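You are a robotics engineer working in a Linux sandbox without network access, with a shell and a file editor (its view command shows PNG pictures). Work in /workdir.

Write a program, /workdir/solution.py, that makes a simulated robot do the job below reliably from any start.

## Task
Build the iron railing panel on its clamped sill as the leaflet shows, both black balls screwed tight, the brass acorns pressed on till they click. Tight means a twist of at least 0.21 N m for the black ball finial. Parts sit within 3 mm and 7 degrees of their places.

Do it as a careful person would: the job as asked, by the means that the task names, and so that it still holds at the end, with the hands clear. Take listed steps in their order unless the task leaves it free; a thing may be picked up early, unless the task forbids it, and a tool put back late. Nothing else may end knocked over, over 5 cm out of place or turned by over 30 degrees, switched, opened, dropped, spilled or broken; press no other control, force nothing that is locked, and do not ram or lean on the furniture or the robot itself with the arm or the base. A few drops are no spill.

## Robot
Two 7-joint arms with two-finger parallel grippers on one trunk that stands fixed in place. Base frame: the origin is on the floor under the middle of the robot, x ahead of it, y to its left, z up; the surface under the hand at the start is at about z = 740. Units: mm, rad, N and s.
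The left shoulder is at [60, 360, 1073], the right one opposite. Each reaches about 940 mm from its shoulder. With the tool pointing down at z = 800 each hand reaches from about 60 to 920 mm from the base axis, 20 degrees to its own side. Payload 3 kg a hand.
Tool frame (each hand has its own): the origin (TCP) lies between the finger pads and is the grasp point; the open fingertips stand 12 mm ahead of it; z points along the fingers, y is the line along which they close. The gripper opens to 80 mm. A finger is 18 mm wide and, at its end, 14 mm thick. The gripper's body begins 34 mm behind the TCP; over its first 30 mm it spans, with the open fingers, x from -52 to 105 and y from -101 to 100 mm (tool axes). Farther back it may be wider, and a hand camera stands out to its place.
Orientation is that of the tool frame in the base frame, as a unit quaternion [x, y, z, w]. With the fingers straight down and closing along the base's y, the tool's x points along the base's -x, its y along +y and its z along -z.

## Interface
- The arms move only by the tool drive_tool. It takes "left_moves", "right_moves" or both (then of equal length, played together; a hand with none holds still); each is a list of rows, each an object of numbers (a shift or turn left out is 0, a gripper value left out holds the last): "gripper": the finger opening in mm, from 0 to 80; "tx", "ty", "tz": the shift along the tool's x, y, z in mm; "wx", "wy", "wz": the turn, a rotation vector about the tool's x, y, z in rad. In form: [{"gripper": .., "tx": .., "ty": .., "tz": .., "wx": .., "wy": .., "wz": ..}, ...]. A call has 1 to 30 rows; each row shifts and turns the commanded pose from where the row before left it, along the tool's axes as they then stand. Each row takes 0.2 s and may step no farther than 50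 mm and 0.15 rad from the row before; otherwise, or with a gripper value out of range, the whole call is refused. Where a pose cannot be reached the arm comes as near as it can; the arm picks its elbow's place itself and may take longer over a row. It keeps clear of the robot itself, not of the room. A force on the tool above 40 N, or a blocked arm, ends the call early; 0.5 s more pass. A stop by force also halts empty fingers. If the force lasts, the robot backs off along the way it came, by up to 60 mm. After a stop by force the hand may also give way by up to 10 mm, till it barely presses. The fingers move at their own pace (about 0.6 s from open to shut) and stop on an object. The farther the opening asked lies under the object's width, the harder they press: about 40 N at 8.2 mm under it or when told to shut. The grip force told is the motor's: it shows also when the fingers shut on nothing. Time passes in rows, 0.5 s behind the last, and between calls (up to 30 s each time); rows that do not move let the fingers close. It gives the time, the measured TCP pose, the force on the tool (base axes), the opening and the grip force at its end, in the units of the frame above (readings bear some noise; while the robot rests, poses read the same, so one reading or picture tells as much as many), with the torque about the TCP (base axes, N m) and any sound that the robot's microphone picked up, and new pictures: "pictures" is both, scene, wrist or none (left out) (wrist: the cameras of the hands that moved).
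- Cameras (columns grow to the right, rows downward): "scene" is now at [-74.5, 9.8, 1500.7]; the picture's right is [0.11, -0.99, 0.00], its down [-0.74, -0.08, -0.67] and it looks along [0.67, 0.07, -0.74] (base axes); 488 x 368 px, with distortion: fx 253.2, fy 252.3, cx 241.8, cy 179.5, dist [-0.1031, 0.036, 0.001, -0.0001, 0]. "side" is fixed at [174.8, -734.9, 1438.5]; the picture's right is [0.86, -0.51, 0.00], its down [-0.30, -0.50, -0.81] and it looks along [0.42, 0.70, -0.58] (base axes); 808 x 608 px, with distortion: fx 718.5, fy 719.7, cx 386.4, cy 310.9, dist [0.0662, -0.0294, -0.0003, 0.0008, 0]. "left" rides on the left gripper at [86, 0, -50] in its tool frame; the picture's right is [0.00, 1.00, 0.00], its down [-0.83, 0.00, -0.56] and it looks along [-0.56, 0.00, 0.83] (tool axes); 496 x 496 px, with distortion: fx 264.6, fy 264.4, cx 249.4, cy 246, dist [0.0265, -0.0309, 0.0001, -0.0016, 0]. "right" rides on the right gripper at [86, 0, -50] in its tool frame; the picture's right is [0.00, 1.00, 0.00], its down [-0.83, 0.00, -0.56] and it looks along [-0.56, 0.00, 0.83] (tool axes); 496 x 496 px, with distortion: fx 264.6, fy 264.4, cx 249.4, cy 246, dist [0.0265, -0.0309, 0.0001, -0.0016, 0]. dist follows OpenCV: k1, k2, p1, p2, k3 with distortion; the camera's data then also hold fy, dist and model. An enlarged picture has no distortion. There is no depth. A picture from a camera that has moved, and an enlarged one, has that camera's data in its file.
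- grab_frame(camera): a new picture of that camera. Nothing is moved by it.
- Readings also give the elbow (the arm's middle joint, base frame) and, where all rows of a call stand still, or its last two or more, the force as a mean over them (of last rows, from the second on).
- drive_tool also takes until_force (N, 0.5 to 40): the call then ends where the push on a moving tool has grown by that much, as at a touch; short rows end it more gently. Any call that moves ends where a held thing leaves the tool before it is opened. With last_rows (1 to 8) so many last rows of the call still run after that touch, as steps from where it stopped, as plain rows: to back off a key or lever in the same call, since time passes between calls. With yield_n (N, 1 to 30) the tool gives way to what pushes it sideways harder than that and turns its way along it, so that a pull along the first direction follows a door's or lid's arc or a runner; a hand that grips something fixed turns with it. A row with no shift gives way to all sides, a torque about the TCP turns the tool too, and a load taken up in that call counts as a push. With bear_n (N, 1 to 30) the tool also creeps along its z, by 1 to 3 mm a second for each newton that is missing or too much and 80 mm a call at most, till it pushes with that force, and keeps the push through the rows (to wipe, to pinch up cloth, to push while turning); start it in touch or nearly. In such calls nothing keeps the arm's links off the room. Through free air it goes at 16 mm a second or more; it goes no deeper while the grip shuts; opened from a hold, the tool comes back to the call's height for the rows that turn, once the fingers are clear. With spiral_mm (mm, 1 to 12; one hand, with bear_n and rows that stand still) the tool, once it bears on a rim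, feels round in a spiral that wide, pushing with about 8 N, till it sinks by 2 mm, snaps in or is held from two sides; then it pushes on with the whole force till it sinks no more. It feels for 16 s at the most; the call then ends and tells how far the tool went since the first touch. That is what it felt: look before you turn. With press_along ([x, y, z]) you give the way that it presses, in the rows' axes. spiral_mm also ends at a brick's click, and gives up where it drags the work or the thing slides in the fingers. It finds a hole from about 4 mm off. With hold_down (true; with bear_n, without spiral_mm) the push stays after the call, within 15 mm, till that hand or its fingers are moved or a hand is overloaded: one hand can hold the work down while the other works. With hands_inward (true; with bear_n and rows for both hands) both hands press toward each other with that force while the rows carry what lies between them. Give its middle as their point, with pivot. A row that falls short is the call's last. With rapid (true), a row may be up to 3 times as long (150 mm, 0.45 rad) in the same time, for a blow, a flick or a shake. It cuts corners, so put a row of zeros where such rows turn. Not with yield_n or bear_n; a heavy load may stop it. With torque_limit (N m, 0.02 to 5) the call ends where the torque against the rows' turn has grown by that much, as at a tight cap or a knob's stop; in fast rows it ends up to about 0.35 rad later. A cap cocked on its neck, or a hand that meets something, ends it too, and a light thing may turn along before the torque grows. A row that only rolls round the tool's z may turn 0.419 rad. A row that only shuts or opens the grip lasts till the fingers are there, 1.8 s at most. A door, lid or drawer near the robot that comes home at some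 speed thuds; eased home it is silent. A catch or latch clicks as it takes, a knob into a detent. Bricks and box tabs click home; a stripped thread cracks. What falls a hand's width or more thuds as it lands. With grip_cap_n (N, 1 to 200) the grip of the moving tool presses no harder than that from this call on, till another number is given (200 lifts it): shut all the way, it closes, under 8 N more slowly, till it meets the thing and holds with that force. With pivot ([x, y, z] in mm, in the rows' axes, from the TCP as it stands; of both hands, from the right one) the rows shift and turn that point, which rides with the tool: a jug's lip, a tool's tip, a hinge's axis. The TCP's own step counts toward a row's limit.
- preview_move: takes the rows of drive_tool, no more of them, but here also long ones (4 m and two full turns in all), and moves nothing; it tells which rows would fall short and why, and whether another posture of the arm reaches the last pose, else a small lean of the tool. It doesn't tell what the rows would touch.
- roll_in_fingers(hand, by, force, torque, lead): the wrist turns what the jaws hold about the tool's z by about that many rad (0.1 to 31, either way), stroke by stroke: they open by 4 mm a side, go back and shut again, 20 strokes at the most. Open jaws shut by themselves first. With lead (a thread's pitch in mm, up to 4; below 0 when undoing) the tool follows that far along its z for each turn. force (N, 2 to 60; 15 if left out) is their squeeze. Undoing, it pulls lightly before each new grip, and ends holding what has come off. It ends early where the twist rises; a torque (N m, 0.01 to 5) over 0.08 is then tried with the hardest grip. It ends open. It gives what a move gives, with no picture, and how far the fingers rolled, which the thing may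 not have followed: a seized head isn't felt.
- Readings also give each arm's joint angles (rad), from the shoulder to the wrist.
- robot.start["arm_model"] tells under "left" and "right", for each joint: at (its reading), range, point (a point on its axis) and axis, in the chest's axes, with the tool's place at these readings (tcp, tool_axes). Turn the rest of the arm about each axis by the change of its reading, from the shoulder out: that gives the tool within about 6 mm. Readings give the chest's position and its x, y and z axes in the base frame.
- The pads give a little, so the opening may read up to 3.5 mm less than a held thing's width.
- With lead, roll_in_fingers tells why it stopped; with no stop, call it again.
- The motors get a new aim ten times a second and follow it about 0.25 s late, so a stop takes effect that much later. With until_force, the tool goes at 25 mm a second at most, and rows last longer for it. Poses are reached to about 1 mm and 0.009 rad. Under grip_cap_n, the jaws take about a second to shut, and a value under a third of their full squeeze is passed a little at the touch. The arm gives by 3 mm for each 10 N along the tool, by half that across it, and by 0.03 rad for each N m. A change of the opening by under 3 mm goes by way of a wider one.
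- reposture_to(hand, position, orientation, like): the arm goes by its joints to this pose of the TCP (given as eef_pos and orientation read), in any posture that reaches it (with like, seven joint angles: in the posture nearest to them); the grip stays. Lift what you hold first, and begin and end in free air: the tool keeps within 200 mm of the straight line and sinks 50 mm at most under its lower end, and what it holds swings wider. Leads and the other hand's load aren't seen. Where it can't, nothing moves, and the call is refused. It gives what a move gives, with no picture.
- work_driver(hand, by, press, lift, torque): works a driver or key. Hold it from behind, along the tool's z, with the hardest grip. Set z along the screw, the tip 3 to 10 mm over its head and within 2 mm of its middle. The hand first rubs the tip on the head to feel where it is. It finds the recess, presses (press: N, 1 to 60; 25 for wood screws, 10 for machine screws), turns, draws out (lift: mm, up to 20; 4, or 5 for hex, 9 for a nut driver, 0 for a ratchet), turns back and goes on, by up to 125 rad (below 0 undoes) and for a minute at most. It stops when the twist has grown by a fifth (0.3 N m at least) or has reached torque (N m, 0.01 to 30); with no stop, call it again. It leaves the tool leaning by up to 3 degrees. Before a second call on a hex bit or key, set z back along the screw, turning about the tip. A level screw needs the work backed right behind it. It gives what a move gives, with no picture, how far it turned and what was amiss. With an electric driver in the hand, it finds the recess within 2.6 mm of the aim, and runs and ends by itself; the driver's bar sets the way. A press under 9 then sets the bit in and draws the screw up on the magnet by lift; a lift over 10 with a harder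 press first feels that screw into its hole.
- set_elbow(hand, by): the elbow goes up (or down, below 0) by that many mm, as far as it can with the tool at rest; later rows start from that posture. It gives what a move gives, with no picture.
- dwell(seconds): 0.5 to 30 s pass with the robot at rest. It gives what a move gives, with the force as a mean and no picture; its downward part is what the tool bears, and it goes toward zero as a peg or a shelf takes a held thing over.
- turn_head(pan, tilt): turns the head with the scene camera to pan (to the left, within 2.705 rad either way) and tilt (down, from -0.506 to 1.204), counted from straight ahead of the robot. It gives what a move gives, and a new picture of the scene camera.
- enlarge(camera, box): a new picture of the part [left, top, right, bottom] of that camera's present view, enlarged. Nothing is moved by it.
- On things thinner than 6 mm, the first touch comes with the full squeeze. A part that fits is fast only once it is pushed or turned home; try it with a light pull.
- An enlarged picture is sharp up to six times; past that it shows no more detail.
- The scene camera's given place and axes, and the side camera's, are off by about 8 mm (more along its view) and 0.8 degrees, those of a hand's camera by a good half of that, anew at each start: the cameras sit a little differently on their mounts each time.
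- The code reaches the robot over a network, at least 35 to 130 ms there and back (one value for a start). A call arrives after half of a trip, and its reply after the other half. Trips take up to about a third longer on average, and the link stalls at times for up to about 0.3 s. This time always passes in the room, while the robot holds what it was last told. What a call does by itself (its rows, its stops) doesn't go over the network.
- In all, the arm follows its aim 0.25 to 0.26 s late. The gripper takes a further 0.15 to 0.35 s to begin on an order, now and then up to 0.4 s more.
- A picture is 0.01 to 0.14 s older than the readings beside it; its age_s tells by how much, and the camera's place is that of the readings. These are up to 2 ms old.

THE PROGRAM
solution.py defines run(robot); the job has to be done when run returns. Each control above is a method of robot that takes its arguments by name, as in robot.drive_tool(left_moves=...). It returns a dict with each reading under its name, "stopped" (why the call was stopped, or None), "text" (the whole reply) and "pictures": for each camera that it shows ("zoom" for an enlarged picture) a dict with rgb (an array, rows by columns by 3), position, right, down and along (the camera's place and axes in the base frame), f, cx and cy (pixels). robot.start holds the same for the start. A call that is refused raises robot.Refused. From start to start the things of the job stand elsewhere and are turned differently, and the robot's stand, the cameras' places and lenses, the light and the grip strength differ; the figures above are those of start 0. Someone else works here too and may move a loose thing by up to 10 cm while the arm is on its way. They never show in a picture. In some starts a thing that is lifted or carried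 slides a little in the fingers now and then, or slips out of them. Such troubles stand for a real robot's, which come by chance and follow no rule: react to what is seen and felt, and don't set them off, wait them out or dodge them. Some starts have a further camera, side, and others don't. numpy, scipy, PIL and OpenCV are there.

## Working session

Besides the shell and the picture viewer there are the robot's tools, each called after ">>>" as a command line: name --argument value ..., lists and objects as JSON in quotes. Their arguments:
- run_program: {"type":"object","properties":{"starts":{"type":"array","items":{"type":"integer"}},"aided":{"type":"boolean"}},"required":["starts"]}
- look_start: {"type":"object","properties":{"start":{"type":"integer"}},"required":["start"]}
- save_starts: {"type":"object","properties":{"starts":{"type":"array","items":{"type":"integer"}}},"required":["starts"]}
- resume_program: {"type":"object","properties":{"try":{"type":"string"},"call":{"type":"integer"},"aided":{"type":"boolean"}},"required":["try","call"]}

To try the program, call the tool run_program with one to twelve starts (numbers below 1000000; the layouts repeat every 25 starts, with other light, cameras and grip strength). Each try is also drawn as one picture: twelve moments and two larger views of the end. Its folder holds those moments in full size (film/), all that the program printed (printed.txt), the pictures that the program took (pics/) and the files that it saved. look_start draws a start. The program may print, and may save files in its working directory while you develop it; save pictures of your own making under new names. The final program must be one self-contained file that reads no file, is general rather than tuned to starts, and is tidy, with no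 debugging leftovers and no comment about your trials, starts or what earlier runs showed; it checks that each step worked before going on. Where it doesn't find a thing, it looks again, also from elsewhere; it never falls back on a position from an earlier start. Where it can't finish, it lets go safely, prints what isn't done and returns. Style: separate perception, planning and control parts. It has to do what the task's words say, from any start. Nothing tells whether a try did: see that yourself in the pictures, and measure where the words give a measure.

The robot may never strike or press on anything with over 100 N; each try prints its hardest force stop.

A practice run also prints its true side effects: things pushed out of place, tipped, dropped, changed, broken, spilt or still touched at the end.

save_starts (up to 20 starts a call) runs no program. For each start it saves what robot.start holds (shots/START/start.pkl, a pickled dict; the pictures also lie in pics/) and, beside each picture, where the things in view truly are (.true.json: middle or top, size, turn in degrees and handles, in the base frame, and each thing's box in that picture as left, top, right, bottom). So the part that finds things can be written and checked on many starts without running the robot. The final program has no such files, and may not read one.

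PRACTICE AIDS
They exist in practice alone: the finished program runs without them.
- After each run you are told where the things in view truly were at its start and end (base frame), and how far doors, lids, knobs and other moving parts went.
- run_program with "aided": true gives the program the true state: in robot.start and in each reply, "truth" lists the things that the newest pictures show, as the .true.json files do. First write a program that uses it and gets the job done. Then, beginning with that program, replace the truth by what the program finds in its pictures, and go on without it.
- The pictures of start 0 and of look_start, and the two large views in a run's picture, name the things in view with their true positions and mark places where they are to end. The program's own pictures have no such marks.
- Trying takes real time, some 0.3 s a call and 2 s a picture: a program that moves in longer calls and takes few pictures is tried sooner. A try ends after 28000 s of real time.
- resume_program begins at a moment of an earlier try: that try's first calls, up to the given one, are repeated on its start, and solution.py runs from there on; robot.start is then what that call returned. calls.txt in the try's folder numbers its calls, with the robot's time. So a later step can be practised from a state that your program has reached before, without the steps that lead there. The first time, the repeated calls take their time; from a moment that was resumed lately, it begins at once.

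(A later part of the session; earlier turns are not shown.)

```bash
cd /workdir; wc -l src/*; cat src/60_eyes.py
```

```text
    17 src/00_head.py
   161 src/10_geometry.py
   223 src/20_drawings.py
   344 src/30_views.py
   115 src/33_calibration.py
   287 src/36_bench.py
    93 src/40_kinematics.py
   225 src/45_planner.py
   355 src/47_grasps.py
   153 src/50_control.py
    86 src/55_mover.py
   302 src/60_eyes.py
   141 src/70_setup.py
   310 src/75_hands.py
   318 src/80_job.py
  3130 total
# ======================================================================
# Control: taking the cameras to what is to be seen
# ======================================================================

# The spots of the bench, in the sill's frame, over which wide views cover the table.
OVERVIEW_SPOTS = ((-70, -390), (130, -390), (230, -270), (130, -60), (-70, -30),
                  (-70, 60), (130, 60), (230, 280), (130, 400), (-70, 400))


def in_place(shape, frame, place):
    """Whether a part posed so sits in the place."""
    offset = frame[:3, 3] - place[:3, 3]
    lean = np.linalg.norm(np.cross(frame[:3, 2], place[:3, 2]))
    return (np.linalg.norm(offset[:2]) < (3.5 if shape in FINIALS else 2.5) and abs(offset[2]) < 2.5
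            and lean < (0.02 if shape is RAIL else 0.1))


class Eyes:
    """Aims the cameras and turns their pictures into views."""

    def __init__(self, rig, mover):
        self.rig, self.mover, self.arms = rig, mover, rig.arms
        self.lenses = {name: picture_view(picture, np.eye(4)) for name, picture in rig.robot.start["pictures"].items()}
        self.mounts = {side: np.eye(4) for side in SIDES}
        self.offsets = {side: [] for side in SIDES}
        self.whites = {}
        self.level = 740.0

    def offset(self, side):
        """By how much the places told with a hand's pictures lie off its readings."""
        return np.mean(self.offsets[side], axis=0) if self.offsets[side] else np.zeros(3)

    def camera(self, side, tool=None):
        return (self.arms[side].tool if tool is None else tool) @ CAMERA_MOUNT @ self.mounts[side]

    def robot_boxes(self, side=None):
        """The robot's boxes and the dark ones among them, as a camera of this hand is to mask them."""
        solid, dark = [], [Boxes.spanning([ROBOT_PLATE])]
        for name, arm in self.arms.items():
            pads = [(-9.5, 9.5, s * (arm.gap / 2 - 1), s * (arm.gap / 2 + 9), -6.5, 12.8) for s in (-1, 1)]
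            if name == side:
                solid.append(Boxes.joined([finger_boxes(arm.gap), Boxes.spanning([(-24, 24, -104, 104, -100, -33)])])
                             .placed(arm.tool))
            else:
                solid.append(self.mover.planner.body(name, with_load=False))
                pads += [(-53, -20, -18, 18, -83, -44), (70, 110, -15, 15, -80, -43), (20, 80, -8, 8, -98, -62)]
            dark.append(Boxes.spanning(pads).placed(arm.tool))
        return Boxes.joined(solid), Boxes.joined(dark)

    def view_of(self, name, picture, frame):
        view = picture_view(picture, frame, robot=self.robot_boxes(name))
        grid = np.stack(np.meshgrid(np.arange(4, view.width, 8), np.arange(4, view.height, 8)), axis=-1).reshape(-1, 2)
        rays = view.rays(grid)
        points = view.eye + rays * ((view.eye[2] - self.level) / np.maximum(-rays[:, 2], 1e-3))[:, None]
        bench = self.mover.bench
        if bench is None:
            bare = (np.abs(points[:, :2] - (550, 0)) < (200, 450)).all(axis=1)
        else:
            things = Boxes.joined([bench.thing_boxes().grown(8), view.robot[0]])
            bare = (bench.inside(points) > 10) & (ray_hits(view.eye, rays, things) > 1e5)
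        white = table_colour(view.image[grid[bare, 1], grid[bare, 0]])
        if white is not None:
            self.whites.setdefault(name, []).append(white)
        if name not in self.whites:
            raise Trouble(f"the {name} camera does not show the table")
        view.image /= np.median(self.whites[name], axis=0).astype(np.float32)
        return view

    def scene(self, pan=None, tilt=None):
        reply = (self.rig.call("grab_frame", camera="scene") if pan is None
                 else self.rig.call("turn_head", pan=pan, tilt=tilt))
        picture = reply["pictures"]["scene"]
        return self.view_of("scene", picture, picture_frame(picture))

    def take(self, side, point=None, half=None):
        """A view by this hand's camera, enlarged to `half` mm round the point."""
        arm = self.arms[side]
        for each in self.arms.values():
            each.settle()
        lens = self.lenses[side]
        lens.frame = self.camera(side)
        size = lens.width if point is None else int(np.clip(2 * half * lens.scale(point), 90, lens.width))
        if size > 0.85 * lens.width:
            reply = self.rig.call("grab_frame", camera=side)
        else:
            left, top = np.clip(lens.project(point) - size / 2, 0, (lens.width - size, lens.height - size)).astype(int)
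            reply = self.rig.call("enlarge", camera=side, box=[int(left), int(top), int(left + size), int(top + size)])
        picture = next(iter(reply["pictures"].values()))
        told = picture_frame(picture) @ inverse(CAMERA_MOUNT)
        self.offsets[side].append(told[:3, 3] - arm.tool[:3, 3])
        arm.seen_at = shifted(told, -self.offset(side))
        view = self.view_of(side, picture, self.camera(side, arm.seen_at))
        view.told = told
        return view

    def aim_anew(self, side, views):
        """Brings a hand's earlier views up to what is now known of its camera."""
        for view in views:
            view.frame = self.camera(side, shifted(view.told, -self.offset(side)))

    def viewpoint(self, point, distance, heading, lean):
        """The tool pose whose camera looks at the point, leaning from straight down toward the heading."""
        axes = rotation(EZ * heading) @ rotation(EY * (CAMERA_TILT - lean)) @ tool_down(0)
        return pose(point - axes @ (CAMERA_MOUNT[:3, 3] + distance * CAMERA_MOUNT[:3, 2]), axes)


class Lookout:
    """Takes the hands' cameras to where they can find and measure the parts."""

    def __init__(self, mover, eyes):
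        self.mover, self.eyes, self.arms = mover, eyes, mover.arms
        self.least_match = 0.55
        self.surveys = 0

    @property
    def bench(self):
        return self.mover.bench

    def free_sides(self, point):
        """The empty hands, the nearer one first."""
        return sorted((side for side, arm in self.arms.items() if arm.part is None),
                      key=lambda side: np.linalg.norm(point - self.arms[side].limb.chain.points[1]))

    def look(self, point, half, options, obstacles, sides=None, gently=False):
        """A view of the point from the best of the options, as a list that is empty if no hand gets there.

        `gently` leaves the other arm where it is."""
        for side in sides or self.free_sides(point):
            self.arms[side].open_wide()
            plan = self.mover.planner.choose(side, options, obstacles)
            if plan is not None and (self.mover.travel(side, plan, 100) if gently else self.mover.try_go(side, plan)):
                return [self.eyes.take(side, point, half)]
        return []

    def overview(self, point, sides=None, lean=0.1):
        """A wide view down on this point, as a list of one or none."""
        options = [(abs(tip) * 3 + abs(heading) + (distance - 380) / 60,
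                    [self.eyes.viewpoint(point, distance, heading, lean + tip)], None)
                   for tip in (0, 0.2, 0.4, -0.2) for heading in (0, 0.6, -0.6) for distance in (380, 440)]
        return self.look(point, 270, options, self.mover.surroundings(), sides)

    def clearness(self, eye, thing, screens, backdrops):
        """How much of the thing an eye would see, and against a ground of another colour."""
        way = thing.points[::max(1, len(thing.shape.points) // 24)] - eye
        if thing.shape in UPRIGHTS:
            way = apply(thing.frame, [(0, 0, z) for z in range(-20, 150, 10)]) - eye
        length = np.linalg.norm(way, axis=1)
        rays = way / length[:, None]
        ground = eye + rays * ((eye[2] - self.bench.level) / np.maximum(-rays[:, 2], 1e-3))[:, None]
        clean = (ray_hits(eye, rays, backdrops) > 1e5) & (self.bench.inside(ground) > 0)
        return float(np.mean((ray_hits(eye, rays, screens) > length - 6) * (0.3 + 0.7 * clean)))

    def close_up(self, thing, earlier=(), beside=None):
        """A close view of the thing from another direction than the earlier views, as a list of one or none.

        With `beside`, the boxes that the other arm needs for its work, that arm is not disturbed."""
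        point, reach = thing.middle, thing.shape.reach
        others = self.bench.present([thing])
        backdrops = Boxes.joined(t.boxes() for t in others if t.shape.colour == thing.shape.colour)
        screens = Boxes.joined([t.boxes() for t in others] + ([beside] if beside else []))
        obstacles = Boxes.joined([self.mover.surroundings()] + ([beside.grown(8)] if beside else []))
        nearest = max(150.0, 1.45 * reach)
        leans, options = (0.9, 1.1, 0.6) if beside else (0.35, 0.65), []
        for heading, lean in itertools.product(np.arange(-6, 6) * np.pi / 6, leans):
            for farther in (0, 50, 120):
                tool = self.eyes.viewpoint(point, nearest + farther, heading, lean)
                eye = apply(tool, CAMERA_MOUNT[:3, 3])
                alike = max((np.cos(angle_between(point - eye, point - view.eye)) ** 2 for view in earlier), default=0)
                options.append((5 * (1 - self.clearness(eye, thing, screens, backdrops)) + 3 * alike ** 2
                                + farther / 100 + 0.15 * abs(heading), [tool], None))
        return self.look(point, reach + 22, options, obstacles, gently=bool(beside))

    def inspect(self, part):
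        """Measures a part from close by; it counts as missing if it is not there."""
        views, fit = [], Fit(part.frame, 0.0, 0.0)
        for count in range(3):
            views += self.close_up(part, views)
            if count:
                fit = self.bench.polish(part, views)
                if fit.good(0.7 if part.shape is ACORN else 0.8, 0.3) and (part.shape is not RAIL or count > 1):
                    break
        log('inspect', part.shape.name, [v.n for v in views], '%.2f %.2f' % (fit.seen, fit.match), self.bench.local(apply(fit.frame, part.shape.middle)), apart(fit.frame, part.frame))
        part.state = "missing"
        if not fit.good(0.72):
            again = self.bench.search(part.shape, views, part.middle, 30, part.shape.rests)
            again = self.bench.polish(Thing(part.shape, again.frame), views) if again.good(0.4) else again
            log('  again %.2f %.2f' % (again.seen, again.match), self.bench.local(apply(again.frame, part.shape.middle)))
            fit = again if again.match > fit.match + 0.03 else fit
        if fit.good(self.least_match):
            part.frame, part.views, part.state = fit.frame, views, "loose"
        else:
            self.bench.mistakes.append((part.shape, part.middle))
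        return part.state == "loose"

    def relent(self):
        """Forgets the places that were ruled out, and asks a little less of a match from now on."""
        self.bench.mistakes.clear()
        self.least_match = max(0.4, self.least_match - 0.05)

    def still_there(self, part, side):
        """Checks by one more picture that the part lies as it was measured, and refines its pose."""
        view = self.eyes.take(side, part.middle, part.shape.reach + 22)
        fit = fit_outline(part.shape, part.frame, self.bench.sights_of(part, [view]),
                          freedom_of((3, 3, 0), (0, 0, 0 if part.shape in (BAR, POST, ACORN) else 0.05)), 3.0)
        distance = np.linalg.norm(apply(fit.frame, part.shape.middle) - part.middle)
        log('still there', part.shape.name, view.n, '%.2f %.2f' % (fit.seen, fit.match), '%.1f' % distance)
        if fit.seen > 0.15 and (fit.match < 0.45 or distance > 3):
            return False
        part.frame = self.bench.rested(part.shape, self.bench.refine(part, part.views + [view], 2.0, 0.05).frame)
        return True

    def seated(self, part, side=None):
        """Whether the part stands in the pose that it was left in; a hand that is over it looks first."""
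        views = []
        if side is not None:
            self.arms[side].open_wide()
            views.append(self.eyes.take(side, part.middle, part.shape.reach + 22))
        freedom = without_spin(freedom_of(3.0, 0.04), part.shape, part.frame)
        for _ in range(3):
            views += self.close_up(part, views)
            fit = fit_outline(part.shape, part.frame, self.bench.sights_of(part, views), freedom, 4.0)
            log('seated?', part.shape.name, [v.n for v in views], '%.2f %.2f' % (fit.seen, fit.match), fit.frame[:3, 3] - part.frame[:3, 3], 'lean %.3f' % angle_between(fit.frame[:3, 2], part.frame[:3, 2]))
            if len(views) > 1 and fit.good(0.5) and in_place(part.shape, fit.frame, part.frame):
                return True
        return False

    def turn_of(self, post):
        """By how much a post of the panel stands turned in its hole, or None if that cannot be seen.

        It is seen from both sides of a face's normal, where the width of its outline tells most."""
        point, views = apply(post.frame, (0, 0, 90)), []
        for askew in (-0.36, 0.36):
            options = [(abs(lean - 0.9) + distance / 100 + 2 * behind, [self.eyes.viewpoint(
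                point, distance, heading_of(self.bench.frame) + np.pi * behind + askew, lean)], None)
                for lean in (0.9, 0.7, 0.55) for distance in (160, 210, 270) for behind in (0, 1)]
            views += self.look(point, 50, options, self.mover.surroundings())
        fit = fit_outline(POST, post.frame, self.bench.sights_of(post, views), freedom_of(1.5, (0.01, 0.01, 0.25)), 3.0)
        log('post turn', [v.n for v in views], '%.2f %.2f' % (fit.seen, fit.match), np.degrees(turn_vector(fit.frame[:3, :3] @ post.frame[:3, :3].T)))
        if len(views) < 2 or not fit.good(0.7):
            return None
        return float(np.clip(turn_vector(fit.frame[:3, :3] @ post.frame[:3, :3].T)[2], -TENON_PLAY, TENON_PLAY))

    def doubted(self, parts):
        """Those of the panel's parts that wide views of it do not show in their places."""
        views = [view for aside in (-70, 70) for view in self.overview(self.bench.point(0, aside, 90), lean=0.6)]
        fits = [self.bench.refine(part, views, 1.5, 0.02) for part in parts]
        log('review', [v.n for v in views], [(p.shape.name, '%.2f %.2f' % (f.seen, f.match)) for p, f in zip(parts, fits)])
        return [part for part, fit in zip(parts, fits)
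                if not (fit.good(0.5) and in_place(part.shape, fit.frame, part.frame))]

    def take_stock(self, views):
        """Notes which loose parts these views no longer show in their places, and looks for all that miss."""
        for part in [thing for thing in self.bench.things if thing.state == "loose"]:
            fit = judge(part.shape, part.frame, self.bench.sights_of(part, views))
            if fit.seen > 0.2 and fit.match < 0.45:
                log('gone', part.shape.name, self.bench.local(part.middle), fit.seen, fit.match)
                part.state = "missing"
        self.bench.locate(views)

    def survey(self, near=None):
        """Looks for the missing parts round a point and then over the whole table, each time from other places."""
        self.surveys += 1
        shift = 55 * np.array([np.cos(2.4 * self.surveys), np.sin(2.4 * self.surveys)])
        spots = [self.bench.point(*(spot + shift)) for spot in OVERVIEW_SPOTS]
        views = []
        if near is not None:
            x, y = self.bench.local(near)[:2] + shift / 2
            for ahead, aside in ((-30, -70), (70, 70)):
                views += self.overview(self.bench.point(np.clip(x + ahead, -110, 200), np.clip(y + aside, -450, 450)))
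            self.take_stock(views)
        if near is None or self.bench.lacks_parts():
            for spot in spots:
                views += self.overview(spot)
            self.take_stock(views)

    def measure_held(self, arm, beside):
        """Measures how the part sits in the fingers, with this hand's camera and the other one."""
        part = arm.part
        part.frame = arm.tool @ inverse(arm.grasp.hold)
        views = [self.eyes.take(arm.side, part.middle, part.shape.reach + 18)]
        tool = arm.seen_at
        views += self.close_up(part, views, beside)
        arm.check(None)
        sights = self.bench.sights_of(part, views)
        start = tool @ inverse(arm.grasp.hold)
        freedom = without_spin(freedom_of((4, 1, 4), (0.04, 0.12, 0.04), tool[:3, :3]), part.shape, start)
        fit = fit_outline(part.shape, start, sights, freedom, 4.0)
        for slide, swivel in itertools.product((0, 8, 16), (0.15, -0.15, 0.35, -0.35, 0, 0.6, -0.6, 0.9, -0.9)):
            if not fit.good(0.65 if part.shape is ACORN else 0.75):
                moved = shifted(turned_about(start, tool[:3, 3], swivel * tool[:3, 1]), -EZ * slide)
                fit = max(fit, fit_outline(part.shape, moved, sights, freedom, 6.0), key=lambda each: each.match)
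        if part.shape in UPRIGHTS and not fit.good(0.9):
            fit = fit_either_way(part.shape, fit.frame, sights, freedom)
        if part.shape in FINIALS:
            unturned = fit_outline(part.shape, start, sights, freedom_of((4, 1, 4), 0.0, tool[:3, :3]), 4.0)
            log('  unturned %.2f' % unturned.match)
            fit = unturned if unturned.match > fit.match - 0.1 else fit
        log('held', part.shape.name, [v.n for v in views], '%.2f %.2f' % (fit.seen, fit.match), 'slide', tool[:3, :3].T @ (apply(fit.frame, arm.grasp.hold[:3, 3]) - tool[:3, 3]), 'turn', tool[:3, :3].T @ turn_vector(fit.frame[:3, :3] @ start[:3, :3].T) * 1000)
        made_out = fit.good(0.38 if part.shape is ACORN else 0.5)
        if made_out:
            arm.grasp.hold = inverse(fit.frame) @ tool
        return made_out
```

```bash
cd /workdir; cat src/70_setup.py; cat src/33_calibration.py
```

```text
# ======================================================================
# The job: finding the bench and the parts
# ======================================================================

# From where each hand's camera looks at the sill, as (heading, lean, distance).
SILL_STATIONS = ((0, 0.1, 340), (-0.6, 0.75, 160), (0, 0.7, 210), (0.8, 0.3, 150),
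                 (1.3, 0.55, 250), (1.9, 0.7, 170), (2.3, 0.3, 220))


class Setup:
    """Finds the bench, sets the hand cameras true on the sill's holes, and takes the overview."""

    def __init__(self, mover, eyes, lookout):
        self.mover, self.eyes, self.lookout, self.arms = mover, eyes, lookout, mover.arms

    def clear_view(self):
        for side, arm in self.arms.items():
            rise = 1070 - arm.tool[2, 3]
            if rise > 0:
                arm.check(arm.glide(shifted(arm.aim, EZ * rise)))
        for side in SIDES:
            self.mover.park(side)

    def find_bench(self):
        centre = np.array([550.0, 0.0, self.eyes.level])
        for pan, tilt in ((None, None), (0.0, 0.85), (0.35, 0.85), (-0.35, 0.85)):
            view = self.eyes.scene(pan, tilt)
            score, sill = find_sill(view, centre, (480, 600), np.arange(-1.56, 1.57, 0.06), 4.0)
            if score > 0.45:
                score, sill = find_sill(view, sill[:3, 3], 260, heading_of(sill) + np.arange(-0.08, 0.09, 0.01), 2.0)
                bench = Bench(sill)
                for shape, spot in ((LEAFLET, (290, 0)), (RACK, (0, 350))):
                    fit = bench.find_fixture(shape, [view], bench.point(*spot), 180, 0.6)
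                    log(shape.name, bench.local(fit.frame[:3, 3]), '%.2f %.2f %.2f' % (heading_of(fit.frame), fit.seen, fit.match))
                    if fit.good(0.4, 0.3):
                        bench.things.append(Thing(shape, fit.frame, "fixed"))
                if len(bench.things) == 3:
                    return bench
        raise Trouble("the sill, the leaflet and the rack were not all found")

    def guard_unseen(self, bench):
        """Keeps the arms over what may lie on the table, and off the roughly known tall things."""
        rack, leaflet = bench.of(RACK, "fixed")[0], bench.of(LEAFLET, "fixed")[0]
        self.mover.unseen = Boxes.joined([Boxes.spanning([(*BENCH_TOP, 0, 70)]).placed(bench.frame),
                                          Boxes.spanning([(-70, 70, -80, 80, 0, 190, 10)]).placed(rack.frame),
                                          leaflet.boxes().grown(25)])

    def shoot_sill(self, side, sill, stations):
        """Views of the sill from those stations that the hand can get to or near."""
        views, centre = [], apply(sill, (0, 0, SILL_HEIGHT))
        outward = 1 if side == "right" else -1
        for heading, lean, distance in stations:
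            options = [(abs(turn) + 2 * abs(tip) + farther / 60,
                        [self.eyes.viewpoint(centre, distance + farther, outward * (heading + turn), lean + tip)], None)
                       for turn in (0, -0.3, -0.6) for tip in (0, -0.2, 0.2) for farther in (0, 40, 80)]
            half = 175 if distance < 300 else 250
            views += self.lookout.look(centre, half, options, self.mover.surroundings(), [side])
        return views

    def study_sill(self, side, bench):
        """A hand's views of the sill from all round, and the sill's rough pose as they show it."""
        views = self.shoot_sill(side, bench.frame, SILL_STATIONS[:1])
        if not views:
            raise Trouble(f"the {side} hand cannot look at the sill")
        score, sill = find_sill(views[0], bench.frame[:3, 3], (110, 290),
                                heading_of(bench.frame) + np.arange(-0.06, 0.061, 0.01), 1.2)
        log('sill', side, score, sill[:3, 3], heading_of(sill))
        if score < 0.45:
            raise Trouble(f"the {side} camera does not show the sill")
        return views + self.shoot_sill(side, sill, SILL_STATIONS[1:]), sill

    def set_true(self, shots, sill):
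        """Corrects the cameras of these hands by their views of the sill; returns the sill's pose."""
        for side, views in shots.items():
            self.eyes.aim_anew(side, views)
        result = calibrate(list(shots.values()), sill)
        log('calibration', [len(v) for v in shots.values()], result and ([(m[:3, 3], turn_vector(m[:3, :3]) * 1000) for m in result[0]], result[1][:3, 3], heading_of(result[1]) * 1000, result[2]))
        if result is None or result[2] > 0.4:
            raise Trouble("the hand cameras could not be set true on the sill's holes")
        for side, correction in zip(shots, result[0]):
            self.eyes.mounts[side] = self.eyes.mounts[side] @ correction
        return result[1]

    @staticmethod
    def refit_fixtures(bench, views):
        """Places the things that the head found anew by the hands' views."""
        for thing in bench.things[1:]:
            fit = bench.refine(thing, views, 25.0)
            if not fit.good(0.5, 0.02):
                thing.state = "missing"
                anew = bench.find_fixture(thing.shape, views, thing.frame[:3, 3], 90, 0.6)
                fit = max(fit, anew, key=lambda each: each.match)
                thing.state = "fixed"
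            log(thing.shape.name, bench.local(fit.frame[:3, 3]), '%.3f %.2f %.2f' % (heading_of(fit.frame), fit.seen, fit.match))
            if fit.good(0.3, 0.02):
                thing.frame = fit.frame

    def add_fixture(self, bench, shape, x, y, views):
        """Looks for a low fixed thing round a spot of the bench, from further places if the views do not show it."""
        for aside in (0, -100, 100):
            if aside:
                views = views + self.lookout.overview(bench.point(x, y + aside))
            fit = bench.find_fixture(shape, views, bench.point(x, y), 50, 0.0)
            log(shape.name, bench.local(fit.frame[:3, 3]), '%.3f %.2f %.2f' % (heading_of(fit.frame), fit.seen, fit.match))
            if fit.good(0.5):
                bench.things.append(Thing(shape, fit.frame, "fixed"))
                return

    def add_parts(self, bench, views):
        rack = bench.of(RACK, "fixed")[0].frame
        uprights = [Thing(shape, rack @ pose(socket)) for shape, socket in RACK_SOCKETS]
        bench.things += uprights + [Thing(shape, np.eye(4), "missing") for shape in KIT]
        for part in uprights:
            part.frame = bench.refine(part, views, 3.0, 0.02).frame
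        self.lookout.take_stock(views)

    def run(self):
        self.clear_view()
        bench = self.mover.bench = self.find_bench()
        self.guard_unseen(bench)
        rough, shots, overviews = bench.frame, {}, {}
        for side in ("right", "left"):
            shots[side], sill = self.study_sill(side, bench)
            bench.sill.frame = self.set_true({side: shots[side]}, sill)
            spots = sorted((spot for spot in OVERVIEW_SPOTS if (spot[1] > 0) == (side == "left")),
                           key=lambda spot: abs(spot[1]))
            overviews[side] = [view for spot in spots for view in self.lookout.overview(bench.point(*spot), [side])]
            self.mover.park(side)
        bench.sill.frame = self.set_true(shots, bench.frame)
        self.eyes.level = bench.level
        for side in SIDES:
            self.eyes.aim_anew(side, overviews[side])
        for thing in bench.things[1:]:
            thing.frame = shifted(thing.frame, bench.frame[:3, 3] - rough[:3, 3])
        views = overviews["right"] + overviews["left"]
        self.refit_fixtures(bench, views)
        self.add_fixture(bench, BLOCK, 20, -335, views)
        self.add_parts(bench, views)
        self.add_fixture(bench, BATTENS, -140, 0, views)
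        self.mover.unseen = Boxes.spanning([])
        return bench
# ======================================================================
# Perception: the sill and the cameras' mounts
# ======================================================================

HOLE_NOISE = 0.15


def picture_frame(picture):
    return pose(picture["position"], axes_from(picture["along"], picture["down"]))


def picture_view(picture, frame, white=(1, 1, 1), robot=None):
    lens = (picture["f"], picture.get("fy", picture["f"]), picture["cx"], picture["cy"])
    image = np.asarray(picture["rgb"], np.float32) / np.asarray(white, np.float32)
    return View(image, frame, lens, picture.get("dist", np.zeros(5)), robot=robot)


def table_colour(pixels):
    """The colour of the bare wood, which most of these pixels are to show, or None if they do not agree."""
    if len(pixels) < 150:
        return None
    hue = np.log((pixels[:, ::2] + 1) / (pixels[:, 1:2] + 1))
    wood = pixels[(np.abs(hue - np.median(hue, axis=0)) < 0.12).all(axis=1)]
    if len(wood) < 0.35 * len(pixels):
        return None
    return np.median(wood[wood[:, 1] >= np.percentile(wood[:, 1], 30)], axis=0)


def hole_centres(sill):
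    return apply(sill, [(0, HOLE_PITCH * k, SILL_HEIGHT) for k in range(-4, 5)])


def find_sill(view, centre, half, headings, pixel):
    """(score, pose) of the sill near `centre`, by its red plate, dark bar, holes and clamps."""
    flat = view.flattened(centre + EZ * SILL_HEIGHT, half, pixel)
    image = np.where(flat.valid[..., None], np.minimum(flat.image, 1.15), 1).astype(np.float32)
    holes = [slab(11, 11, SILL_HEIGHT, SILL_HEIGHT, (0, HOLE_PITCH * k)) for k in range(-4, 5)]
    layers = (([SILL_PLATE], (0.8, 0.42, 0.45)), (SILL.pieces[:1], (0.36, 0.4, 0.52)),
              (holes, (0.1, 0.1, 0.12)), (SILL.pieces[1:], (0.8, 0.92, 1.15)))
    best = (-1.0, None)
    for heading in headings:
        frame = pose(centre, rotation(EZ * heading))
        pixels = flat.project(apply(frame, SILL.points))
        corner = np.floor(pixels.min(axis=0) - 10 / pixel)
        width, height = (np.ceil(pixels.max(axis=0) + 10 / pixel) - corner).astype(int)
        if width >= flat.width or height >= flat.height:
            continue
        canvas = np.ones((height * 3, width * 3, 3), np.float32)
        small = View(canvas[::3, ::3], flat.frame, flat.lens - np.r_[0, 0, corner])
        for pieces, colour in layers:
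            small.paint(canvas, pieces, frame, colour, zoom=3)
        template = cv2.resize(canvas, (width, height), interpolation=cv2.INTER_AREA)
        _, score, _, spot = cv2.minMaxLoc(cv2.matchTemplate(sill_features(image), sill_features(template),
                                                            cv2.TM_CCOEFF_NORMED))
        if score > best[0]:
            best = (score, shifted(frame, np.r_[(spot - corner) * (pixel, -pixel), 0]))
    return best


def sill_features(image):
    r, g, b = np.moveaxis(image, -1, 0)
    return np.dstack([g, 2.5 * (r - g), b - g]).astype(np.float32)


def spot_holes(view, sill, reach):
    """(index, pixel) of the sill's holes that show clearly within `reach` mm of where they should."""
    pixel, rim = 0.4, 22
    steps = np.abs(np.arange(-rim, rim + 1)) * pixel
    template = np.clip((np.maximum(steps[:, None], steps[None]) - 5.5) / 0.8, -0.5, 0.5).astype(np.float32)
    heading = np.degrees(np.arctan2(sill[1, 0], sill[0, 0]))
    template = cv2.warpAffine(template, cv2.getRotationMatrix2D((rim, rim), heading, 1), template.shape,
                              borderMode=cv2.BORDER_REPLICATE)
    found = []
    for index, centre in enumerate(hole_centres(sill)):
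        if not view.shows(centre, 10 * view.scale(centre)):
            continue
        flat = view.flattened(centre, reach + rim * pixel, pixel)
        score = cv2.matchTemplate(np.log(flat.image[..., 1] + flat.image[..., 2] + 0.1), template,
                                  cv2.TM_CCOEFF_NORMED)
        row, column = np.unravel_index(score.argmax(), score.shape)
        if score[row, column] < 0.72 or min(row, column) < 1 or max(row, column) > len(score) - 2:
            continue
        peaks = (column, score[row, column - 1:column + 2]), (row, score[row - 1:row + 2, column])
        shift = [at + 0.5 * (a - c) / (a - 2 * b + c) - (len(score) - 1) / 2 for at, (a, b, c) in peaks]
        found.append((index, view.project(centre + np.r_[shift[0], -shift[1], 0] * pixel)))
    return found


def calibrate(hands, sill):
    """From each hand's views of the sill: (a correction of each camera, the sill's pose, the error in mm), or None."""
    shots = [(hand, view, view.frame) for hand, views in enumerate(hands) for view in views]

    def aim_views(values):
        mounts = [nudged(np.eye(4), step) for step in values[4:].reshape(-1, 6)]
        for hand, view, given in shots:
            view.frame = given @ mounts[hand]
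        return mounts, pose(sill[:3, 3] + values[:3], rotation(EZ * values[3]) @ sill[:3, :3])

    spread = np.array([20, 20, 5, 0.05] + [5, 5, 5, 0.008, 0.008, 0.008] * len(hands))
    values = np.zeros(len(spread))
    for reach in (16, 4):
        frame = aim_views(values)[1]
        spotted = [(view, spot_holes(view, frame, reach)) for _, view, _ in shots]
        if sum(len(holes) >= 3 for _, holes in spotted) < 3 * len(hands):
            return None

        def misses(trial):
            centres = hole_centres(aim_views(trial)[1])
            return np.concatenate([(view.project(centres[index]) - pixel) / view.scale(centres[index]) / HOLE_NOISE
                                   for view, holes in spotted for index, pixel in holes] + [trial / spread])

        values = least_squares(misses, values, x_scale=spread, loss="soft_l1").x
        result = least_squares(misses, values, x_scale=spread, loss="cauchy", f_scale=2.0)
        values = result.x
    return (*aim_views(values), HOLE_NOISE * float(np.percentile(np.abs(result.fun[:-len(spread)]), 75)))
```

```bash
cd /workdir; cat src/80_job.py; ls runs/037_start155; cat dev/chk.py; python3 dev/chk.py 037_start155 | head -40
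```

```text
# ======================================================================
# The job: the leaflet's steps
# ======================================================================

@dataclass(eq=False)
class Seat:
    """A part's place in the panel, and the part once it is there."""
    shape: Shape
    frame: np.ndarray
    part: Thing = None

    def berths(self):
        turns = np.arange(0, 2 * np.pi - 1e-3, self.shape.period or np.pi / 8)
        frames = [self.frame @ turned(EZ * turn) for turn in turns]
        if self.shape is RAIL:
            frames += [frame @ turned(EY * np.pi) for frame in frames]
        return [Berth("seat", frame, seat=self) for frame in frames]


class Job:
    """Builds the panel step by step."""

    def __init__(self, robot):
        self.rig = Rig(robot)
        self.arms = self.rig.arms
        self.mover = Mover(self.rig)
        self.eyes = Eyes(self.rig, self.mover)
        self.lookout = Lookout(self.mover, self.eyes)
        self.bench = self.transfers = self.hands = None
        self.seats = []
        self.setbacks = self.fumbles = 0

    def set_up(self, bench):
        self.bench = bench
        self.transfers = Transfers(self.mover.planner, bench)
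        self.hands = Hands(self.mover, self.lookout, self.transfers)
        self.seats = [Seat(shape, bench.frame @ place) for shape, place in PANEL]

    def begin(self):
        self.set_up(Setup(self.mover, self.eyes, self.lookout).run())

    def seek_missing(self):
        """Looks for parts whose places are not known; tells whether some are still not found."""
        if self.bench.lacks_parts():
            self.lookout.survey()
        return self.bench.lacks_parts()

    def open_berths(self, shape):
        return [berth for seat in self.seats if seat.shape is shape and seat.part is None for berth in seat.berths()]

    def onward(self, part, frame=None):
        """The transfer that can take the part to its seat once the steps before its own are done, or None."""
        first = min(k for k, seat in enumerate(self.seats) if seat.shape is part.shape)
        due = [seat for seat in self.seats[:first] if seat.part is None]
        gone = [thing for thing in self.bench.things
                if thing.state == "loose" and any(seat.shape is thing.shape for seat in due)]
        return self.transfers.find(part, self.open_berths(part.shape), frame,
                                   ahead=[Thing(seat.shape, seat.frame) for seat in due], skip=gone)

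    def resting_berths(self, part, spots, rest):
        """Places to lay the part at these spots; one that is to be stood up had best point toward the robot."""
        shape = part.shape
        if shape in UPRIGHTS + FINIALS:
            flips = [turned(EZ * turn) for turn in np.arange(0, 6.2, shape.period or np.pi / 4)]
        else:
            flips = [np.eye(4), turned((EY if shape is RAIL else EZ) * np.pi)]
        return [Berth("table", spot.frame @ rest @ flip, spot.cost + (shape is not SCROLL) * (spot.frame @ rest)[0, 2])
                for spot in spots for flip in flips]

    def stand_berths(self, part):
        """Places to stand the part up: in a socket of the block or the rack, or on the block if it has no tenon."""
        if part.shape is RAIL:
            return []
        kind, turns = ("table", 8) if part.shape in FINIALS else ("socket", 4)
        places = [(stand, stand.frame @ pose(spot)) for stand in self.bench.things if stand.shape in (BLOCK, RACK)
                  for spot in (SOCKETS[stand.shape.name] if kind == "socket" else BLOCK_TOPS * (stand.shape is BLOCK))]
        return [Berth(kind, place @ turned(EZ * 2 * np.pi * k / turns), 1.0)
                for stand, place in places for k in range(turns)
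                if part.shape.boxes.placed(place).gaps(self.bench.thing_boxes([part, stand])).min() > 8]

    def way_round(self, part):
        """A transfer to a place from which the part can go to its seat, or else to an easier place."""
        usual, *others = part.shape.rests
        places, fallback, found = self.transfers.table_berths(part), None, []
        for spots in places if part.shape not in UPRIGHTS else ():
            berths = self.resting_berths(part, spots, usual)
            for _ in range(3):
                transfer = self.transfers.find(part, berths)
                if transfer is None:
                    break
                onward = self.onward(part, transfer.berth.frame)
                if onward is not None:
                    found.append((transfer.cost + onward.cost, transfer))
                    break
                fallback = fallback or transfer
                berths = turned_from(berths, transfer.berth.frame)
        if found:
            return min(found, key=lambda each: each[0])[1]
        transfer = self.transfers.find(part, self.stand_berths(part)) or fallback
        for rest, spots in itertools.product([usual] * (part.shape in UPRIGHTS) + others, places):
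            if transfer is None:
                transfer = self.transfers.find(part, turned_from(self.resting_berths(part, spots, rest), part.frame))
        return transfer

    def move_aside(self, part):
        """Carries the part to a better place, or else drags it; tells whether a hand got to it."""
        transfer = self.way_round(part)
        drag = self.transfers.drag(part) if transfer is None or transfer.grasp.cost >= SKEW_COST else None
        if drag is not None:
            self.hands.drag(part, *drag)
        elif transfer is not None:
            self.carry_out(part, transfer)
        return drag is not None or transfer is not None

    def fit(self, part):
        """Brings the part straight to its seat; tells whether there was a way."""
        berth = self.berth_under(part)
        transfer = self.onward(part) if berth is None else None
        if berth is not None:
            self.take_up(part, berth)
        elif transfer is not None:
            self.carry_out(part, transfer)
        return berth is not None or transfer is not None

    def carry_out(self, part, transfer):
        log('transfer', part.shape.name, self.bench.local(part.middle), '->', transfer.berth.kind, self.bench.local(transfer.berth.frame[:3, 3]), transfer.side, 'width', transfer.grasp.width, 'cost %.2f' % transfer.cost, 'leans %.2f %.2f' % (lean_of(part.frame @ transfer.grasp.hold), lean_of(transfer.berth.frame @ transfer.grasp.hold)))
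        self.hands.take(part, transfer)
        arm = self.arms[transfer.side]
        if transfer.berth.kind == "table":
            if not self.hands.set_down(arm, [transfer.berth]):
                self.put_away(arm)
        elif transfer.berth.kind == "socket":
            self.hands.insert(arm, self.stand_berths(part))
        else:
            work = {"rail": self.hands.lay_rail, "ball": self.hands.screw_on, "acorn": self.hands.press_on}
            berth = work.get(part.shape.name, self.hands.insert)(arm, self.open_berths(part.shape))
            self.finish(part, berth, arm.side)

    def finish(self, part, berth, side=None):
        """Tightens a ball, and checks that the part sits as it should."""
        if part.shape is BALL:
            post = min(self.bench.of(POST, "fitted"), key=lambda post: np.linalg.norm(post.middle - part.middle))
            self.hands.tighten(part, post)
            if self.setbacks < 4 and abs(self.lookout.turn_of(post) or 0.0) > 0.085:
                raise Trouble("the post has turned in its hole")
            side = None
        if not self.lookout.seated(part, side):
            raise Trouble(f"the {part.shape.name} does not sit in its place")
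        berth.seat.part, part.state = part, "fitted"

    def berth_under(self, part):
        """The open berth that the part already sits in, or that a finial stands on, or None."""
        for berth in self.open_berths(part.shape):
            frame = part.frame
            if part.shape in FINIALS:
                frame = shifted(frame, -EZ * np.clip(frame[2, 3] - berth.frame[2, 3], 0, PIN_SHOWING - 3))
            square = part.shape in FINIALS or apart(frame, berth.frame)[1] < 0.1
            if square and in_place(part.shape, frame, berth.frame):
                return berth
        return None

    def take_up(self, part, berth):
        """Goes on with a part that is found on its berth."""
        part.frame, part.views = berth.frame, []
        if part.shape is BALL:
            self.hands.screw_afresh(part)
        elif part.shape is ACORN:
            self.hands.press_home(part)
        self.finish(part, berth)

    def measured(self, part):
        if not part.views and not self.lookout.inspect(part):
            self.lookout.survey(part.middle)
            return False
        return True

    def advance(self, shape):
        """Brings one part of this shape one move nearer to its seat."""
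        parts = self.bench.of(shape, "loose")
        if not parts:
            if self.setbacks > 1:
                self.lookout.relent()
            self.lookout.survey()
            raise Trouble(f"the next {shape.name} had to be searched for")
        for move in (self.fit, self.move_aside):
            for part in sorted(parts, key=self.distance_to_panel):
                if not self.measured(part) or move(part):
                    return
        for part in parts:
            part.views = []
        raise Trouble(f"no {shape.name} can be taken hold of")

    def distance_to_panel(self, part):
        return part.boxes().gaps(Boxes.spanning([(-8, 8, -140, 140, 0, 100)]).placed(self.bench.frame), 600.0).min()

    def hemmed_in(self, part):
        """Whether the panel, as it grows, would keep the hands from the part."""
        return self.distance_to_panel(part) < 60 if part.shape is SCROLL else self.onward(part) is None

    def make_room(self, shapes):
        """Moves one of the parts that would be hemmed in; tells whether there may be more to do."""
        for part in [part for shape in shapes for part in self.bench.of(shape, "loose")]:
            if self.hemmed_in(part):
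                if not self.measured(part):
                    return True
                if self.hemmed_in(part) and self.berth_under(part) is None and self.move_aside(part):
                    self.measured(part)
                    return True
        return False

    def put_away(self, arm):
        """Lays down whatever the hand still holds, and looks for the part if it has dropped."""
        part = arm.part
        part.frame = arm.tool @ inverse(arm.grasp.hold)
        self.fumbles += 1
        if arm.gap < 4:
            arm.part, part.state = None, "missing"
            arm.note_load()
            self.mover.back_off(arm.side)
            self.lookout.survey(part.middle)
            return
        if part.shape in UPRIGHTS and arm.gap < PIN_WIDTH + 2 < arm.grasp.width and part.frame[2, 2] > 0.7:
            arm.grasp = Grasp(pose((0, 0, SHOULDER + 13), arm.grasp.hold[:3, :3]), PIN_WIDTH)
            arm.note_load()
        self.mover.back_off(arm.side)
        sockets = self.stand_berths(part)
        if part.shape in UPRIGHTS and self.fumbles < 3 and self.transfers.landing(arm.side, part, arm.grasp, sockets):
            self.hands.insert(arm, sockets)
            return
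        spots = self.transfers.table_berths(part, 12)
        hanging = [part.shape.lying(tool_down(0) @ arm.grasp.hold[:3, :3].T, raised) for raised in (0, 4, 8)]
        places = [self.resting_berths(part, each, rest) for rest in part.shape.rests for each in spots]
        places += [[Berth("table", spot.frame @ rest) for spot in each] for rest in hanging for each in spots]
        if not any(self.hands.set_down(arm, berths) for berths in places):
            raise Trouble(f"there is no place to lay the {part.shape.name} down")

    def attempt(self, step, *arguments):
        """Takes a step with both hands empty and in free air; whatever goes wrong in it is told and counted."""
        try:
            for arm in self.arms.values():
                if arm.part is not None:
                    self.put_away(arm)
                    return True
                self.mover.back_off(arm.side)
            self.fumbles = 0
            return step(*arguments)
        except Exception as trouble:
            log('TROUBLE', trouble, _n[0], '' if isinstance(trouble, Trouble) else traceback.format_exc())
            print(f"Setback: {trouble}.")
            self.setbacks += 1
            return True
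        finally:
            checkpoint(self)

    def persist(self, step, *arguments, tries=3):
        """Attempts a step till it tells of nothing more to do."""
        for _ in range(tries):
            if not self.attempt(step, *arguments):
                return

    def take_step(self, shape):
        """Fits all parts of this shape; tells whether that worked."""
        blocked = {"scroll": (SCROLL, RAIL, BALL, ACORN), "bar": (RAIL, BALL, ACORN)}.get(shape.name, ())
        self.setbacks = 0
        for _ in range(12):
            if not self.open_berths(shape) or self.setbacks > 5 or not self.attempt(self.make_room, blocked):
                break
        self.setbacks = 0
        for _ in range(40):
            if self.open_berths(shape) and self.setbacks <= 10:
                self.attempt(self.advance, shape)
        return not self.open_berths(shape)

    def review(self):
        """Looks the panel over, and opens the seats whose parts are no longer in place."""
        doubted = self.lookout.doubted([seat.part for seat in self.seats if seat.part is not None])
        for seat in self.seats:
            if seat.part in doubted and not self.lookout.seated(seat.part):
                seat.part.state, seat.part = "loose", None

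    def build(self):
        """Takes the leaflet's steps in their order, with a review before the rail closes the panel and at the end."""
        self.persist(self.begin)
        if not self.seats:
            return
        self.persist(self.seek_missing)
        order = [shape for shape, _, _ in STEPS]
        for shapes in (order[:3], order):
            for _ in range(3):
                if not all(self.take_step(shape) for shape in shapes):
                    return
                self.persist(self.review)
                if not any(self.open_berths(shape) for shape in shapes):
                    break
            else:
                return

    def withdraw(self):
        for side in SIDES:
            self.mover.park(side)

    def leave(self):
        """Lays down what is still held, takes the hands clear and tells how far the job got."""
        self.persist(self.withdraw, tries=6)
        if not self.seats:
            print("Not done: the bench could not be measured, so nothing was built.")
        elif all(seat.part is not None for seat in self.seats):
            print("The panel is built.")
        else:
            names = [seat.shape.name for seat in self.seats if seat.part is None]
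            counts = ", ".join(f"{names.count(name)} x {name}" for name in dict.fromkeys(names))
            print(f"Not done: {counts} not fitted.")


def run(robot):
    job = Job(robot)
    job.build()
    job.leave()
calls.txt
film
film.png
out.txt
pics
printed.txt
shots00.pkl
shots01.pkl
shots02.pkl
shots03.pkl
solution.py
states.pkl
trace.txt
# usage: chk.py RUN -> short account of each try of the batch
import sys,glob,re,collections
for d in sorted(glob.glob('/workdir/runs/%03d_*'%int(sys.argv[1])),key=lambda d:int(d.split('start')[1])):
    P=open(d+'/printed.txt').read().strip().split('\n');O=open(d+'/out.txt').read()
    c=collections.Counter(l[9:] for l in P if l.startswith('Setback'))
    T=open(d+'/trace.txt').read()
    t=re.findall(r'-- call (\d+) t ([\d.]+)',O)
    print(d.split('start')[1],'(%d)'%(int(d.split('start')[1])%25),[l for l in P if not l.startswith('Setback')][-2:],t[-1:] ,'hook',O.count('width 19.5'),'drag',O.count('\ndrag'),'leant',T.count('leant'),'refused',T.count('REFUSED'),'thud',T.count('thud'),'Traceback',O.count('Traceback'))
    for k,v in c.items(): print('      ',v,k[:150])Traceback (most recent call last):
  File "/workdir/dev/chk.py", line 3, in <module>
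    for d in sorted(glob.glob('/workdir/runs/%03d_*'%int(sys.argv[1])),key=lambda d:int(d.split('start')[1])):
                                                     ~~~^^^^^^^^^^^^^
ValueError: invalid literal for int() with base 10: '037_start155'
```

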